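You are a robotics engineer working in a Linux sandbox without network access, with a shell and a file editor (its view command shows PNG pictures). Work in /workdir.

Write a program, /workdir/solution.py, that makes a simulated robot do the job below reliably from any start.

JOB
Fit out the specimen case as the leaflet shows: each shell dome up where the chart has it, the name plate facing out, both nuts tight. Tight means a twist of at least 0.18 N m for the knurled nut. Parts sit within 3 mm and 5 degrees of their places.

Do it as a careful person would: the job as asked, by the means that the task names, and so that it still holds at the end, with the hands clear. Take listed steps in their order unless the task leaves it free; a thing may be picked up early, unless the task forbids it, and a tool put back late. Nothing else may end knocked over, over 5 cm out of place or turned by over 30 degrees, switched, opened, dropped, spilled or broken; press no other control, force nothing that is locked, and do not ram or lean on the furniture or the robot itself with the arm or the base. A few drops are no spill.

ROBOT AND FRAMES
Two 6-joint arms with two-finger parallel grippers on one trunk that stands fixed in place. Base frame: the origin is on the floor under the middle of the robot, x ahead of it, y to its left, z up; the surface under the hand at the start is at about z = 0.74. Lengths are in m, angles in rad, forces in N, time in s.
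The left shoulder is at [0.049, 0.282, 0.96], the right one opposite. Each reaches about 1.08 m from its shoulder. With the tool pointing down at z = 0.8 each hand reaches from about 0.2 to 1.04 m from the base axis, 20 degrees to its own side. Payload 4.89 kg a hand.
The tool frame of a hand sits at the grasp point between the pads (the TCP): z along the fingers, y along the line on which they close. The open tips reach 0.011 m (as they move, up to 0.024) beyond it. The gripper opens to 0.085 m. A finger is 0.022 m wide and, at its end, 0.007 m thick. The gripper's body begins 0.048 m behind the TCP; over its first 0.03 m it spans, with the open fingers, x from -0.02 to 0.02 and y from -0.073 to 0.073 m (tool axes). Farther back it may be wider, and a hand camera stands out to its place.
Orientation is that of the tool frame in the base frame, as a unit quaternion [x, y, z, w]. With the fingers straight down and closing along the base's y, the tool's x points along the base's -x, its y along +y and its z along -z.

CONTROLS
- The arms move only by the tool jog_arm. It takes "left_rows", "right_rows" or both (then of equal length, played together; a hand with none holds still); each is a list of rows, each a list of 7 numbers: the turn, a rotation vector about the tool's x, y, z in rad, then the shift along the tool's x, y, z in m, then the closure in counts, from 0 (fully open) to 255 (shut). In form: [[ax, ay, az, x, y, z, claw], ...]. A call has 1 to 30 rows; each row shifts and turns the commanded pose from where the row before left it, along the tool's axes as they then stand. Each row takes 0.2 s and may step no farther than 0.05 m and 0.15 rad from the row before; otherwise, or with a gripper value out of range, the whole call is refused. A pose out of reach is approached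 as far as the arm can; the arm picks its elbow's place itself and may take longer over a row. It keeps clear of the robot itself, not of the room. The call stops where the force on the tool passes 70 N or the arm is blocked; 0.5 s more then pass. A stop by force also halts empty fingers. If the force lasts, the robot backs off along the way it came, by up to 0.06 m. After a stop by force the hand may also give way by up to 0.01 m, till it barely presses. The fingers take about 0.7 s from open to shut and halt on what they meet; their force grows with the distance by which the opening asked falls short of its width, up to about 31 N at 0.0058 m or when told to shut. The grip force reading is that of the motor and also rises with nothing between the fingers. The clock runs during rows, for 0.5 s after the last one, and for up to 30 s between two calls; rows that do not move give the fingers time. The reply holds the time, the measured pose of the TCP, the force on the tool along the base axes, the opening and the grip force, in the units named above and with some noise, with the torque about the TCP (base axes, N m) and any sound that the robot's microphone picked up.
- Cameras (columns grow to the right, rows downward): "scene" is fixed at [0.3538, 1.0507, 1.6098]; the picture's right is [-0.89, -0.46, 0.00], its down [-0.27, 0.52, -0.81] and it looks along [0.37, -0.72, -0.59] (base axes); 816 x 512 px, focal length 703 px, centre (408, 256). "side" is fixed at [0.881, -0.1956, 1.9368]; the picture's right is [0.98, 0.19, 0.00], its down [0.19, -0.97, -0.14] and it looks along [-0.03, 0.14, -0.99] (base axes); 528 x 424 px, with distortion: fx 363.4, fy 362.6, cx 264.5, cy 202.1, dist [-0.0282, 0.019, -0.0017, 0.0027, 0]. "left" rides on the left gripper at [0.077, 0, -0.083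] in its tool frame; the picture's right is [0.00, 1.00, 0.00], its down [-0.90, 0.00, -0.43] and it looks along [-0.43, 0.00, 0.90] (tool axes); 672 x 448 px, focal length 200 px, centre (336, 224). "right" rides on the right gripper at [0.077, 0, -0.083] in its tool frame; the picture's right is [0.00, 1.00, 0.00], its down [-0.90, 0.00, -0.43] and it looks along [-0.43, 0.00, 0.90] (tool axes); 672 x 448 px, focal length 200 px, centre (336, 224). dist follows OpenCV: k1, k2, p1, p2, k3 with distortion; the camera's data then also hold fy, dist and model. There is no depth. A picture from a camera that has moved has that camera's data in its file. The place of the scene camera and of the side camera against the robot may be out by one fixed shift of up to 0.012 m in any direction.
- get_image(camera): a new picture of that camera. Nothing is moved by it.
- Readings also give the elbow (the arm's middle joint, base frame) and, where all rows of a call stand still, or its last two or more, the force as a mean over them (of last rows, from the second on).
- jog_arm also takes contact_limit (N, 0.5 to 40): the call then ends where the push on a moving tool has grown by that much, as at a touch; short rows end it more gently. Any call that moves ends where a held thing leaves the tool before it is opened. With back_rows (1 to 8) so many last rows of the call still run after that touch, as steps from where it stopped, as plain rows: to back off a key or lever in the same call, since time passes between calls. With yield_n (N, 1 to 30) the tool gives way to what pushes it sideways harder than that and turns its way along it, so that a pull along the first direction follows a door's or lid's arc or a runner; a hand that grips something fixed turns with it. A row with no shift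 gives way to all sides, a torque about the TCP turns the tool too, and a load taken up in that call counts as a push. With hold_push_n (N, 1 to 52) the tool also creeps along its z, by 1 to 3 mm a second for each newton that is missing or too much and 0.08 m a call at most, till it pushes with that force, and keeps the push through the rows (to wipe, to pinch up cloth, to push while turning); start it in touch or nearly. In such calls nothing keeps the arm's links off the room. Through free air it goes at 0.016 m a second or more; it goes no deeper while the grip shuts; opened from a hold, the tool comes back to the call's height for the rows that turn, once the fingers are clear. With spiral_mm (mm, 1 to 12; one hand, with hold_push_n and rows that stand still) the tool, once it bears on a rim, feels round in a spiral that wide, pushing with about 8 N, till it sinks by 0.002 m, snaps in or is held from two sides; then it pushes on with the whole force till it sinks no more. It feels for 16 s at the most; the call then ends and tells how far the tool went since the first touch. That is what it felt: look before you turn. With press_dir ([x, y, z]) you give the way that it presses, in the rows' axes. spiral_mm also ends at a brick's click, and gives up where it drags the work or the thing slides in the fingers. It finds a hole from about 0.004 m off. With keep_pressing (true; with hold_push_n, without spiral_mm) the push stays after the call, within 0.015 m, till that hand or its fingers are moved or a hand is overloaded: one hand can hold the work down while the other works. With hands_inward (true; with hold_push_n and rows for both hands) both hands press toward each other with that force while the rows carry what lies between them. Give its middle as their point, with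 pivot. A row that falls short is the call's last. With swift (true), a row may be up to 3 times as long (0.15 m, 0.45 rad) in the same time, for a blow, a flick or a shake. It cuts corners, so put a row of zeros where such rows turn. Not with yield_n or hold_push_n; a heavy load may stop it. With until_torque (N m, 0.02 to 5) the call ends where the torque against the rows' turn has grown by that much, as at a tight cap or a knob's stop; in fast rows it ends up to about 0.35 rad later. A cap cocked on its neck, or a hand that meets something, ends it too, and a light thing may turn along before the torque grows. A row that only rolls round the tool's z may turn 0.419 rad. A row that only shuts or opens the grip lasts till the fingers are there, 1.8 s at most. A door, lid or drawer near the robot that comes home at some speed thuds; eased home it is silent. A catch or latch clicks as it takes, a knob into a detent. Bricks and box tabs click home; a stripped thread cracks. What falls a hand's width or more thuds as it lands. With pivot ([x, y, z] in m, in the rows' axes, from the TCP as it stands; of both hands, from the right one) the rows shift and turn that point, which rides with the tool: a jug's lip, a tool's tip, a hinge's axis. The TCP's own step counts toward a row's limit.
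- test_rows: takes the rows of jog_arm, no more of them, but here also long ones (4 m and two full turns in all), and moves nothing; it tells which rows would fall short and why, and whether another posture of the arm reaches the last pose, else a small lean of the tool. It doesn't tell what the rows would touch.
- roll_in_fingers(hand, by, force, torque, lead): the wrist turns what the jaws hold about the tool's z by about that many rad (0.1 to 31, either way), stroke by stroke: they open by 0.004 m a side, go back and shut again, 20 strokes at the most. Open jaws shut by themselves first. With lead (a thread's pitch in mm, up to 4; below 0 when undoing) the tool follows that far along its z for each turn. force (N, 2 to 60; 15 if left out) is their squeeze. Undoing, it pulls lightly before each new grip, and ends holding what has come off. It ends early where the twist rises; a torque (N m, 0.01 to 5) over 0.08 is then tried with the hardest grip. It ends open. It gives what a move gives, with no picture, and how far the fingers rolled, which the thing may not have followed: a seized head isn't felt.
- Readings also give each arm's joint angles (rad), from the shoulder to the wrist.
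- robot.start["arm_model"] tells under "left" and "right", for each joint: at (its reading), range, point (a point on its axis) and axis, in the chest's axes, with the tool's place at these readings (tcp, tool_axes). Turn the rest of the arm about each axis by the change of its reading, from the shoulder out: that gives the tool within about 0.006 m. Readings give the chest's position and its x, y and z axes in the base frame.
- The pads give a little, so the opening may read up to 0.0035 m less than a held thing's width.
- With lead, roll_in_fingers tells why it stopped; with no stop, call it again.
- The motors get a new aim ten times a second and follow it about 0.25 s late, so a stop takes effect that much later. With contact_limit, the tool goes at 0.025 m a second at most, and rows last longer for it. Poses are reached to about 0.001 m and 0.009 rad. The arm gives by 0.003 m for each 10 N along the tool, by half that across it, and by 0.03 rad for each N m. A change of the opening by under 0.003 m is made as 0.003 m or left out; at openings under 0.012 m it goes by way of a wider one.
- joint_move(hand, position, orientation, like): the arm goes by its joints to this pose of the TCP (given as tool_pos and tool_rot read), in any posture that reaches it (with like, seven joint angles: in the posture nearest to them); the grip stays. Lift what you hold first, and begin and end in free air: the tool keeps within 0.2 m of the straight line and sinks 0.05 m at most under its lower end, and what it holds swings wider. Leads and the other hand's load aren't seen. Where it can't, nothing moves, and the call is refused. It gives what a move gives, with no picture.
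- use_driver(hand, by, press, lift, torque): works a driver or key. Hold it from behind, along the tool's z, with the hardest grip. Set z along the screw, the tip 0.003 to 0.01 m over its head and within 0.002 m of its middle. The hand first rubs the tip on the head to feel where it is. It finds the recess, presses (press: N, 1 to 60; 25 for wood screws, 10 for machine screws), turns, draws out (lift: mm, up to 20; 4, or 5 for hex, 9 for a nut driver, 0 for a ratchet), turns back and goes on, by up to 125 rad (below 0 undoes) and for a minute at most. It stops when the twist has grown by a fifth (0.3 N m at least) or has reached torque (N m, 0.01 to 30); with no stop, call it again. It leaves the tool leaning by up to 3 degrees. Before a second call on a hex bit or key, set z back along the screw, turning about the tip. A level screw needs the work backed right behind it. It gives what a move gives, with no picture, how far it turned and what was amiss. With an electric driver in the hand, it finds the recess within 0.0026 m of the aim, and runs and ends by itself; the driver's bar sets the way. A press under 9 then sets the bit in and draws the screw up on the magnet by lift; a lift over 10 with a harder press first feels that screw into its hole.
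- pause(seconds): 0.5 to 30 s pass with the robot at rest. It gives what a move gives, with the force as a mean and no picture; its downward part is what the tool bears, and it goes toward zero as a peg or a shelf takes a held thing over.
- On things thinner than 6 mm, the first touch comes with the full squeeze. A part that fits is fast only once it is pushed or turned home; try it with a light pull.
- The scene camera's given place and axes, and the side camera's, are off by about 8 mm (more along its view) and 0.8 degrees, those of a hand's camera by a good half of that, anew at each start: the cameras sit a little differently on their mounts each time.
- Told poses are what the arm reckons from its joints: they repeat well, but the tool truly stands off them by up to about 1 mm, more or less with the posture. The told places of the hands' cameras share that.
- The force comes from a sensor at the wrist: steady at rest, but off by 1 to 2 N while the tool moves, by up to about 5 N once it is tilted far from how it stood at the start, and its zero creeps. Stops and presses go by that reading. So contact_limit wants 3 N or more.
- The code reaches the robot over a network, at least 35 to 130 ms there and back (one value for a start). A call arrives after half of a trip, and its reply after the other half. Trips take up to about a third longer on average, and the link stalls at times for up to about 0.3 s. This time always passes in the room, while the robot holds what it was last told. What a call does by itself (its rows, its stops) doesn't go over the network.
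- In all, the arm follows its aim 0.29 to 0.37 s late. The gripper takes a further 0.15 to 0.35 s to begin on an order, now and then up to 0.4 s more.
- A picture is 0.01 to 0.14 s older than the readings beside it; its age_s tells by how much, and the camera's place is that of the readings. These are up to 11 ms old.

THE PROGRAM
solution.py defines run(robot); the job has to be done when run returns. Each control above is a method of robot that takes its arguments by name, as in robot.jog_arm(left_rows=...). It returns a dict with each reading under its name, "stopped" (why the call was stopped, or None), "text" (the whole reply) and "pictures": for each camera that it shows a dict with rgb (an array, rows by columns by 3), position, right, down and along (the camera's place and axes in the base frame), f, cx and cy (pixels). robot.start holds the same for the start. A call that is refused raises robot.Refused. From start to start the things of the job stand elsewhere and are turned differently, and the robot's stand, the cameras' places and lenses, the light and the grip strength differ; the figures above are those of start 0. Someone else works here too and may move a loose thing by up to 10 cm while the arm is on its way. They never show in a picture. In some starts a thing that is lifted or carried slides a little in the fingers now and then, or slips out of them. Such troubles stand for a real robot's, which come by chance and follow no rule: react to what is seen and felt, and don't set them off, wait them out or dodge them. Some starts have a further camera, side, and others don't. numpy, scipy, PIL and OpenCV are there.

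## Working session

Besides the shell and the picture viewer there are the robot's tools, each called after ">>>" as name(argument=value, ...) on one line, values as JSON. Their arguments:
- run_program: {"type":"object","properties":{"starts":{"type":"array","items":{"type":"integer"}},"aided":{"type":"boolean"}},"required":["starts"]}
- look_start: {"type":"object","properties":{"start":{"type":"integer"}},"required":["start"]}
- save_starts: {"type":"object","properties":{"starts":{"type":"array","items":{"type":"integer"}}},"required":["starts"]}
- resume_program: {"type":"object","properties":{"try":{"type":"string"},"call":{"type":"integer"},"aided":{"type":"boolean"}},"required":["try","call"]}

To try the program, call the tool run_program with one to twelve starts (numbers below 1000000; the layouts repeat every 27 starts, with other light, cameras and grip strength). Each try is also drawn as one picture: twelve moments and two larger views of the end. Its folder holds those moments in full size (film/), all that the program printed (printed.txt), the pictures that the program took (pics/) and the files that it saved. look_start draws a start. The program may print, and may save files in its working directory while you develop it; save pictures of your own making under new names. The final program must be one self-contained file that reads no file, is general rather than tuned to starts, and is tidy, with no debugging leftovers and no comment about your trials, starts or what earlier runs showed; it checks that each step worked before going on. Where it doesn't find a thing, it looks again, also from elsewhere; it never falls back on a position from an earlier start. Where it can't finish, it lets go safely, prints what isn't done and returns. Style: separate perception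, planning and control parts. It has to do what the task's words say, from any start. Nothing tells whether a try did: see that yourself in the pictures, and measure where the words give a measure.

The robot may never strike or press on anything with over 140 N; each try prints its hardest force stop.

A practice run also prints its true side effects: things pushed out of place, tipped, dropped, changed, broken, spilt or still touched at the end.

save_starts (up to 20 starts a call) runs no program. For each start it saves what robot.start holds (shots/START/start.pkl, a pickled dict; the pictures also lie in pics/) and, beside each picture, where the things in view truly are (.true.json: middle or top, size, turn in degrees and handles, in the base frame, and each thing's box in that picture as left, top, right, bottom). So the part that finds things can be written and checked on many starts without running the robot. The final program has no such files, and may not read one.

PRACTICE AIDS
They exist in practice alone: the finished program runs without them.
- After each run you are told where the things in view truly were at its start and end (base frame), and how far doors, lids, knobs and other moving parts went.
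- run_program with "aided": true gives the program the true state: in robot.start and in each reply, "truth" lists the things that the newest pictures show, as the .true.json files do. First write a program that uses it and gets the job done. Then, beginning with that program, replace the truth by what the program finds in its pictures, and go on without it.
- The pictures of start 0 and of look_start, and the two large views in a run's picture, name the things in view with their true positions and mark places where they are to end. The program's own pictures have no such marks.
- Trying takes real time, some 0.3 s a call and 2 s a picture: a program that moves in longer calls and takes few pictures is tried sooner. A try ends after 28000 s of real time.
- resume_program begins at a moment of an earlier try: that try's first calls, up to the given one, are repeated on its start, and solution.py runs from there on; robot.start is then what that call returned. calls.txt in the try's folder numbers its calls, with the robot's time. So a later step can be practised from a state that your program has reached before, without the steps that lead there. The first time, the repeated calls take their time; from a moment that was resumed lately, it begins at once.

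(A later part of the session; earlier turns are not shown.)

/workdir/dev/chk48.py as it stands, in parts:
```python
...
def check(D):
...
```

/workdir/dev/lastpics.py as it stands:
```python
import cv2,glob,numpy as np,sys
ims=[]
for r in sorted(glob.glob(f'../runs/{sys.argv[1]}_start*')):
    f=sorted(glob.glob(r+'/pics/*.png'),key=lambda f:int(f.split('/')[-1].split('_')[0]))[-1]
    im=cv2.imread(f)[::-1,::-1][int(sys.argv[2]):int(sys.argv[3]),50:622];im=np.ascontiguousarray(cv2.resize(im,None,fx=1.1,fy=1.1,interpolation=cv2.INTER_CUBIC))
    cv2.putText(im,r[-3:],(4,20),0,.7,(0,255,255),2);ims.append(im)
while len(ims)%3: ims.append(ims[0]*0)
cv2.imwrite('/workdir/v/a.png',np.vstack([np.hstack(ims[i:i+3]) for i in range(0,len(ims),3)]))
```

```bash
cd /workdir; sed -n 2270,2491p solution.py
```

```text
    def put_in_cell(self, hand, shell):
        slide = distance(hand.load.pose, self.case.pose @ cell_seat(shell.name)) < 0.025
        if slide:
            hand.rise(0.001)
            hand.touch(at_height(self.tool_in_cell(hand, shell, slide), hand.aim[2, 3]), 4)
        else:
            above = CASE_TOP - CASE_FLOOR + 0.008
            over = raised(self.tool_in_cell(hand, shell, slide), above)
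            self.carry_piece(hand, shell, over, lane_to(over, hand.aim, self.case.pose))
            self.refit(self.case, hand.look(), self.seated)
            hand.go(raised(self.tool_in_cell(hand, shell, slide), above - 0.004))
        self.put_down(hand, self.tool_in_cell(hand, shell, slide), (3.4 if shell.oblong else 4.5) * MM)

    def place_shell(self, shell, allowance):
        """The allowance, a share of the job's tolerance, grows with each correction. Two sightings are averaged."""
        seat = cell_seat(shell.name)
        if shell in self.fallen:
            self.right_shell(shell)
        for leniency in (0, 0, 0.1, 0.2, 0.4, 0.8):
            hand, putter = self.fetch(shell, self.case.pose @ seat)
            pose = self.pieces[shell].pose
            off = misplacement(shell, pose, self.case.pose @ seat)
            if shell in self.accepted:
                off = (off + self.accepted.pop(shell)) / 2
            if off < allowance + leniency:
                self.accepted[shell] = off
                if off > 1:
                    print(f"The {shell.name} lies a little off its place.")
                return
            self.take_shell(hand, shell)
            if not hand.load:
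                continue
            if hand is putter and (not shell.oblong or hand.gap < (shell.width + 1.5) * MM):
                self.put_in_cell(hand, shell)
            else:
                self.set_aside(hand, shell, putter)
        raise Trouble(f"the {shell.name} didn't come to its place")

    # ---- Lid and nuts

    def fit_lid(self):
        seat = inverse(self.case.pose) @ squared(self.case.pose @ SEAT_LID)
        hand = self.grip_knob(self.case.pose @ seat)
        hand.go(pulled_in("right", raised(hand.aim, 0.02)), step=0.01)
        self.lid.freedom = LID_IN_FINGERS
        for radius in (2.2 * MM, 3 * MM, 3 * MM):
            hand.carry(raised(hand.tool_at(self.case.pose @ seat), STUD_TOP - CASE_TOP + 0.006))
            self.line_up(hand, seat, 0.7 * MM)
            hand.touch(raised(hand.aim, TABLE + STUD_TOP - 0.0015 - self.lid.pose[2, 3]), 3, 0.001)
            hand.go(*spiral(hand.aim, radius, 3 * MM))
            hand.touch(raised(hand.aim, -0.02), 8)
            hand.check_hold()
            if self.lid.pose[2, 3] < TABLE + CASE_TOP + 2.5 * MM:
                hand.set_opening(0.04)
                hand.rise(0.03)
                self.lid.pose, self.case.shape = self.case.pose @ seat, SHUT_CASE
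                return
        raise Trouble("the lid didn't go down over the studs")

    def follow_case(self, view):
        """Finds the shut case again, and its lid with it."""
        self.refit(self.case, view)
        self.lid.pose = squared(self.case.pose @ SEAT_LID)

    def nut_seat(self, nut):
        return sorted(SEAT_NUTS, key=lambda seat: -(self.case.pose @ seat)[1, 3])[NUTS.index(nut)]

    def start_nut(self, nut):
        """Sets a nut on its stud, and keeps hold of it."""
        seat = self.nut_seat(nut)
        hand, _ = self.fetch(nut, self.case.pose @ seat)
        self.take_piece(hand, nut)
        above = at_height(seat, STUD_TOP + 0.006)
        over = raised(tool_for(self.case.pose @ above, hand.in_hand, 0), 0.01)
        self.carry_piece(hand, nut, over, lane_to(over, hand.aim, self.case.pose))
        self.follow_case(hand.look())
        hand.go(tool_for(self.case.pose @ above, hand.in_hand, 0))
        hand.touch(raised(hand.aim, -0.015), 3, 0.001)
        for radius in (2 * MM, 3.5 * MM, 3.5 * MM, None):
            hand.check_hold()
            sunk = TABLE + STUD_TOP - hand.load.pose[2, 3]
            if sunk > 3.5 * MM:
                return hand
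            if not radius or sunk < -1.3 * MM:
                break
            hand.go(*spiral(hand.aim, radius, 1.5 * MM))
            hand.touch(raised(hand.aim, -0.009), 3, 0.001)
        self.set_aside(hand, nut, hand)
        raise Trouble("a nut didn't go onto its stud")

    def regrip_nut(self, nut):
        seat = self.nut_seat(nut)
        hand = self.take_turn(self.hands_for(self.case.pose @ seat, self.case.pose @ seat)[1])
        self.follow_case(self.look_from(hand, look_pose(hand.side, self.case.pose @ seat, 0.2)))
        self.pieces[nut].pose = raised(self.case.pose @ seat, self.on_studs[nut])
        grip = flat(*self.pieces[nut].pose[:2, 3], 0, self.pieces[nut].pose[2, 3]) @ grip_at(0, 0, 2 * MM, 0, 0, 0.026)
        hand.opening = 0.038
        hand.travel(raised(grip, 0.025))
        hand.touch(grip)
        hand.grasp(self.pieces[nut], 20 * MM, 30 * MM)
        return hand

    def fit_nut(self, nut):
        hand = self.regrip_nut(nut) if nut in self.on_studs else self.start_nut(nut)
        self.on_studs[nut], torque = 0.0, nut_torque(hand.squeeze)
        tight = any(hand.screw(31, 1.0, torque) for _ in range(4))
        hand.unwind()
        if torque < MOST_TORQUE:
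            hand.set_opening(0)
            hand.move(hand.aim @ flat(0, 0, 0.3), step=0.005, until_torque=MOST_TORQUE)
            hand.set_opening(0.036)
        probe = self.case.pose @ self.nut_seat(nut) @ grip_at(0, 0, NUT_HEIGHT, -yaw_of(self.case.pose), 0, 0.015)
        hand.rise(0.025)
        hand.set_opening(0.015)
        proud = self.on_studs[nut] = hand.touch(raised(probe, -0.006), 3) - 6 * MM
        hand.rise(0.03)
        if proud < -4 * MM:
            del self.on_studs[nut], self.pieces[nut]
            raise Trouble("a nut is not on its stud")
        if proud > 2.5 * MM or not tight:
            raise Trouble("a nut is not tight on the lid")

    def slide_case(self, place):
        """Slides the shut case by the knob of its lid, and looks where it has come to."""
        self.case.pose = self.slide_lid(squared(place @ SEAT_LID)) @ self.case.pose
        self.follow_case(self.look_from(self.right, look_pose("right", self.case.pose, 0.24)))

    def bring_studs_near(self):
        place = studs_in_reach(self.case.pose, [self.pieces[nut] for nut in NUTS if nut in self.pieces])
        if distance(place, self.case.pose) > MM:
            self.slide_case(place)

    def put_case_back(self):
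        self.slide_case(self.case_start)
        angle = yaw_of(inverse(self.case_start) @ self.case.pose)
        if distance(self.case.pose, self.case_start) > 0.03 or abs(angle) > 15 * DEG:
            raise Trouble("the case is not back in its place")

    # ---- The whole job

    def carry_off(self, hand, sway=0.0):
        """Takes a hand's load over a free part of the table; a strip stays within the right hand's reach."""
        self.take_turn(hand)
        obstacles, options = [body for body in self.obstacles() if body is not hand.load], []
        sides = {hand.side, "right"} if hand.load in self.strips else {hand.side}
        for yaw in (tool_yaw(hand.aim), 0, 45 * DEG, -45 * DEG):
            tool = tool_pose(0, 0, TABLE + 0.075, yaw) @ nudge((0, 0, 0, sway, 0, 0))
            extent = apply(tool @ hand.in_hand, np.linspace(*hand.load.shape.boxes[0], 9))
            spot = (*free_spot(sides, hand.aim, obstacles, 0.06, extent)[:2, 3], 0)
            options.append((min(clearance(extent + spot, obstacles).min(), 0.045), shifted(tool, spot)))
        hand.carry(max(options, key=itemgetter(0))[1])

    def set_down(self, hand):
        hand.touch(raised(hand.aim, -0.08), 3)
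        hand.set_opening(hand.gap + 0.006)

    def let_go(self):
        """Sets down what a hand still holds, and draws both hands back."""
        for hand in sorted((self.left, self.right), key=lambda hand: hand.pinching):
            if hand.opening == 0:
                hand.set_opening(0)
            if hand.load not in (None, self.case, self.lid):
                with suppress(Trouble):
                    self.carry_off(hand)
            if hand.pinching:
                self.set_down(hand)
            elif hand.opening == 0:
                self.fallen |= {piece for piece, body in self.pieces.items() if body is hand.last_load
                                and (body.pose - self.on_ground(body.pose))[2, 3] > 0.012}
            back = hand.aim @ flat(0, 0, 0, -0.03 * (hand.aim[2, 3] < 0.9))
            hand.move(*(pulled_in(hand.side, at_height(back, max(z, back[2, 3]))) for z in (0, CLEAR_Z)))

    def attempt(self, name, step, *arguments):
        try:
            step(*arguments)
        except (Trouble, ValueError) as trouble:
            print(f"{name}: {trouble}")
            self.let_go()
            return False
        return True

    def finish(self, steps):
        """Tries each step, and comes back to those that failed. Returns the names of those that stay undone."""
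        for _ in range(5):
            steps = [step for step in steps if not (self.attempt(*step) or self.attempt(*step))]
        return [step[0] for step in steps]

    def stages(self):
        """The stages of the job in their order, each as a function that lists its steps."""
        def shells(what, allowance):
            return [(f"{what} {shell.name}", self.place_shell, shell, allowance)
                    for shell in filling_order(self.case.pose, self.pieces)]

        return {
            "finding the things": lambda: [("survey", self.survey)],
            "bringing the case within reach": lambda: [("case", self.bring_case_near)],
            "calibrating": lambda: [("left camera", self.recalibrate, self.left),
                                    ("right camera", self.recalibrate, self.right)],
            "finding the loose things": lambda: [("search for the nuts", self.search, NUTS),
                                                 ("search for the shells", self.search, list(SHELLS.values()))],
            "the long divider": lambda: [("long divider", self.fit_long)],
            **{f"short divider {k + 1}": lambda k=k: [(f"short divider {k + 1}", self.fit_short, k)] for k in range(4)},
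            "the shells": lambda: shells("placing the", 0.82),
            "the name plate": lambda: [("name plate", self.fit_plate)],
            "checking the shells": lambda: shells("checking the", 1.0),
            "the lid": lambda: [("lid", self.fit_lid)],
            "bringing the studs within reach": lambda: [("studs", self.bring_studs_near)],
            "the nuts": lambda: [(nut.name, self.fit_nut, nut) for nut in NUTS],
            "putting the case back": lambda: [("finished case", self.put_case_back)]}


def run(robot):
    job = Job(robot)
    stages = job.stages()
    for number, steps in enumerate(stages.values()):
        undone = job.finish(steps())
        if undone:
            print(f"Not done: {', '.join(undone)}. Not begun: {', '.join(list(stages)[number + 1:]) or 'nothing'}.")
            break
    else:
        print("The case is fitted out.")
    job.finish([(f"parking the {hand.side} hand", job.park, hand) for hand in (job.left, job.right)])
```

```bash
cd /workdir/dev; cat > chk50.py <<'E'
from chk48 import check
check({307:"-90|905 50 761 90|905 -47 761 0|905 18 761 0|905 83 761 0|904 148 761 0|823 49 762 -89|940 180 754 18|940 116 755 -91|940 50 755 91|941 -15 756 -36|942 -80 758 -171|868 179 757 89|870 116 760 -29|871 50 758 -18|871 -18 754 -77",
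309:"-85|934 -66 761 95|942 -163 761 5|937 -98 761 5|931 -34 761 5|925 31 761 5|852 -73 762 -85|958 67 754 -68|963 2 755 95|968 -62 755 95|976 -127 756 39|980 -192 758 -84|888 60 757 95|893 -4 760 121|899 -69 758 81|905 -135 754 -72",
310:"-73|929 -77 761 107|957 -171 761 17|939 -109 761 17|919 -47 761 17|901 16 761 17|851 -102 762 -73|925 57 754 142|944 -6 755 -73|963 -68 755 -72|983 -129 756 -40|1001 -191 758 -128|857 36 757 -74|877 -26 760 43|896 -89 758 73|913 -149 754 120",
311:"-91|932 -64 761 89|930 -161 761 -1|931 -96 761 -1|933 -31 761 -1|934 34 761 -1|850 -61 762 -91|971 66 754 -27|969 1 755 -91|966 -65 755 -90|965 -129 756 103|964 -194 758 -76|899 66 757 -91|898 2 760 -112|896 -63 758 -145|894 -126 754 101",
312:"-90|912 -149 761 90|912 -247 761 0|912 -182 761 0|911 -117 761 0|911 -52 761 0|830 -150 762 -90|946 -20 754 -128|947 -85 755 92|947 -149 755 89|949 -214 756 8|948 -280 758 162|876 -20 757 91|877 -85 760 -159|877 -150 758 -26|877 -216 754 -77",
313:"-95|930 -65 761 85|920 -162 761 -5|927 -97 761 -5|933 -33 761 -5|939 32 761 -5|848 -58 762 -95|977 62 754 -59|971 -3 755 -94|965 -68 755 84|959 -133 756 -139|953 -199 758 64|906 68 757 85|900 3 760 144|894 -61 758 2|890 -128 754 -47",
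314:"-89|935 -117 761 91|938 -214 761 2|936 -149 761 1|935 -84 761 1|933 -19 761 1|854 -119 762 -89|968 15 754 -50|969 -52 755 91|971 -117 755 -88|974 -180 756 -37|975 -246 758 24|897 12 757 -88|899 -53 760 -118|900 -118 758 26|900 -183 754 141",
315:"-84|916 -43 761 96|926 -140 761 6|919 -75 761 6|912 -10 761 6|906 55 761 6|835 -50 762 -84|937 90 754 151|944 26 755 93|951 -40 755 95|958 -104 756 37|965 -169 758 106|868 83 757 95|874 18 760 86|881 -46 758 -122|888 -112 754 -36",
317:"-85|916 -41 761 95|924 -139 761 5|919 -73 761 5|914 -8 761 5|909 56 761 5|835 -47 762 -85|941 90 754 -178|947 27 755 -85|952 -38 755 96|957 -103 756 -53|962 -167 758 133|870 86 757 -85|874 22 760 -47|880 -43 758 13|885 -107 754 71",
318:"-96|914 -58 761 84|904 -155 761 -6|911 -90 761 -6|918 -26 761 -6|924 39 761 -6|833 -49 762 -96|964 67 754 -169|958 3 755 85|950 -62 755 -96|943 -127 756 140|937 -193 758 34|893 75 757 84|886 10 760 -126|879 -56 758 178|871 -118 754 107"})
E
timeout 60 python3 chk50.py; python3 lastpics.py 050 95 448; cd /workdir; python3 -c "
import cv2,numpy as np
a=cv2.imread('v/a.png');a=cv2.resize(a,None,fx=.8,fy=.8,interpolation=cv2.INTER_AREA)
ims=[cv2.resize(cv2.imread(f'runs/050_start319/pics/{n}_right.png')[y-35:y+35,x-35:x+35],(300,300),interpolation=cv2.INTER_CUBIC) for n,x,y in ((476,344,126),(489,354,158),(516,346,128),(537,348,142),(669,342,128))]
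b=np.hstack(ims);b=np.pad(b,((0,0),(0,a.shape[1]-b.shape[1]),(0,0)));cv2.imwrite('v/a.png',np.vstack([a,b]))"
cmp solution.py runs/050_start307/solution.py && echo unchanged
for s in 307 311 316 319; do ls -l --time-style=full-iso runs/050_start$s | awk '{print $7,$9}' | tr '\n' ' '; echo; done
```

```text
307 plat 1.0 +1° | scal 0.6 | paua 0.4 -1° | muss 0.6 +1° | cock 0.7 | urch 1.2 | cowr 1.4 -1° | snai 1.3 | snai 1.7 | star 3.5/hub 1.9
309 plat 0.2 -0° | scal 0.5 | paua 0.5 -0° | muss 1.5 -0° | cock 1.3 | urch 0.7 | cowr 1.1 -0° | snai 0.5 | snai 0.6 | star 1.4/hub 0.6
310 plat 0.9 +0° | scal 0.4 | paua 0.9 +0° | muss 0.7 +1° | cock 1.4 | urch 0.9 | cowr 0.8 -1° | snai 0.9 | snai 1.5 | star 1.3/hub 0.4
311 plat 0.8 +0° | scal 0.8 | paua 0.4 +0° | muss 1.6 +1° | cock 1.1 | urch 0.8 | cowr 1.2 +0° | snai 0.2 | snai 0.5 | star 2.1/hub 0.8
312 plat 0.4 -0° | scal 0.9 | paua 0.9 +2° | muss 0.2 -1° | cock 1.5 | urch 0.8 | cowr 0.8 +1° | snai 1.4 | snai 1.0 | star 1.5/hub 0.3
313 plat 1.0 +1° | scal 1.3 | paua 0.9 +2° | muss 0.5 -0° | cock 0.2 | urch 1.3 | cowr 1.1 +1° | snai 0.8 | snai 0.7 | star 2.5/hub 0.9
314 plat 0.7 -0° | scal 0.8 | paua 1.3 -0° | muss 1.3 +1° | cock 1.7 | urch 1.0 | cowr 0.6 +1° | snai 0.9 | snai 0.5 | star 1.6/hub 1.6
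315 plat 1.3 +0° | scal 0.9 | paua 0.5 -3° | muss 1.0 -1° | cock 0.4 | urch 0.9 | cowr 0.8 -1° | snai 0.5 | snai 0.6 | star 1.4/hub 0.5
317 plat 0.5 +1° | scal 1.6 | paua 0.5 +1° | muss 0.3 +2° | cock 0.2 | urch 0.9 | cowr 1.0 +1° | snai 2.2 | snai 1.2 | star 1.8/hub 1.5
318 plat 0.7 -0° | scal 1.3 | paua 1.8 +1° | muss 0.6 -0° | cock 0.7 | urch 2.2 | cowr 0.7 -0° | snai 0.5 | snai 1.7 | star 1.5/hub 0.9
unchanged
  00:00:00.000000000 calls.txt 11:00:54.182705077 film 00:00:00.000000000 film.png 10:59:36.616527559 pics 10:59:36.682702244 printed.txt 09:54:20.057004594 solution.py 
  00:00:00.000000000 calls.txt 10:59:05.746701114 film 00:00:00.000000000 film.png 10:56:39.684300205 pics 10:56:39.742695777 printed.txt 09:54:16.657501556 solution.py 
  00:00:00.000000000 calls.txt 10:20:47.570617117 film 00:00:00.000000000 film.png 10:18:04.412149905 pics 10:19:47.234337307 printed.txt 09:52:46.998016190 solution.py 
  00:00:00.000000000 calls.txt 12:28:40.782897567 film 00:00:00.000000000 film.png 12:14:25.223461587 pics 12:26:12.214892137 printed.txt 09:53:32.104139602 solution.py 
```

View /workdir/v/a.png

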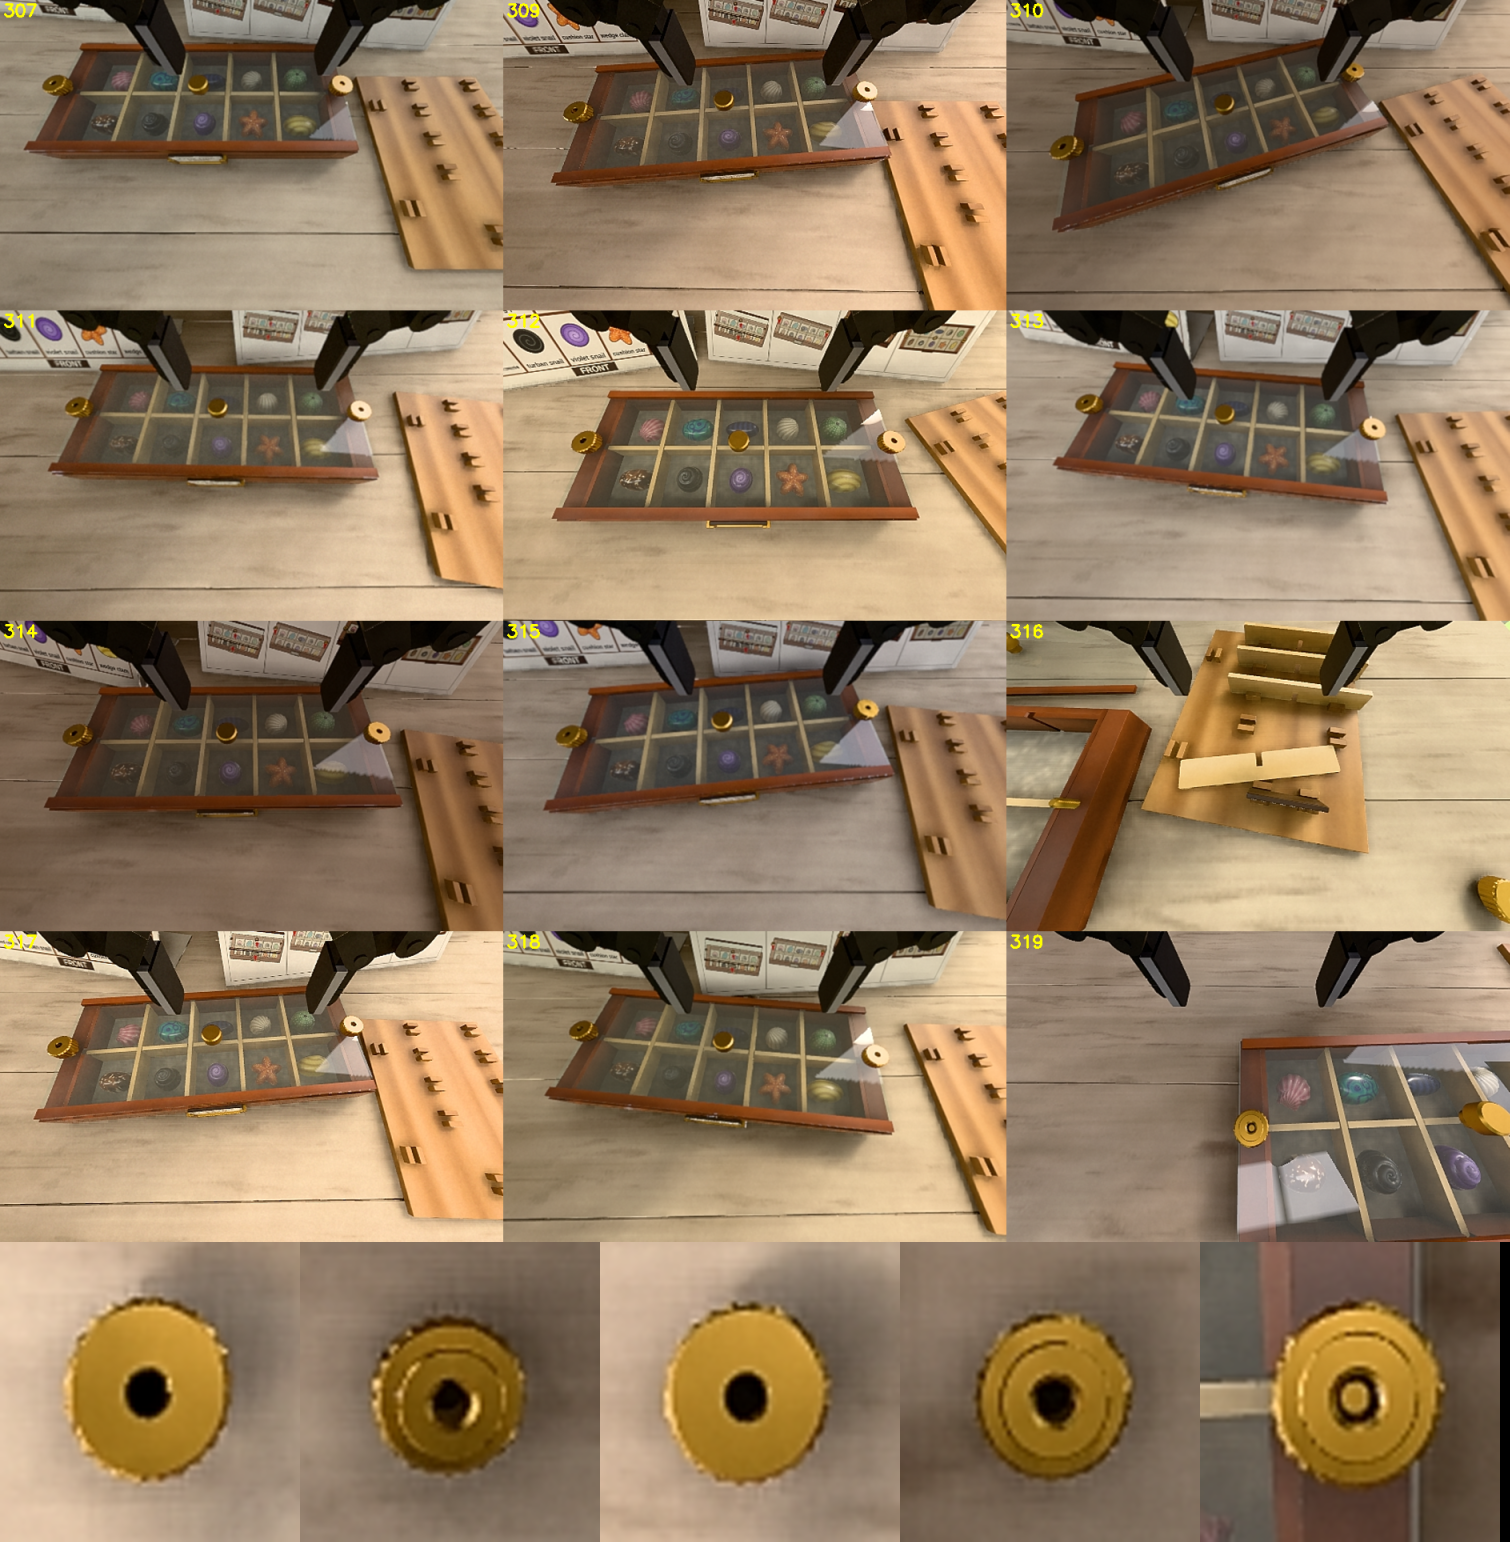

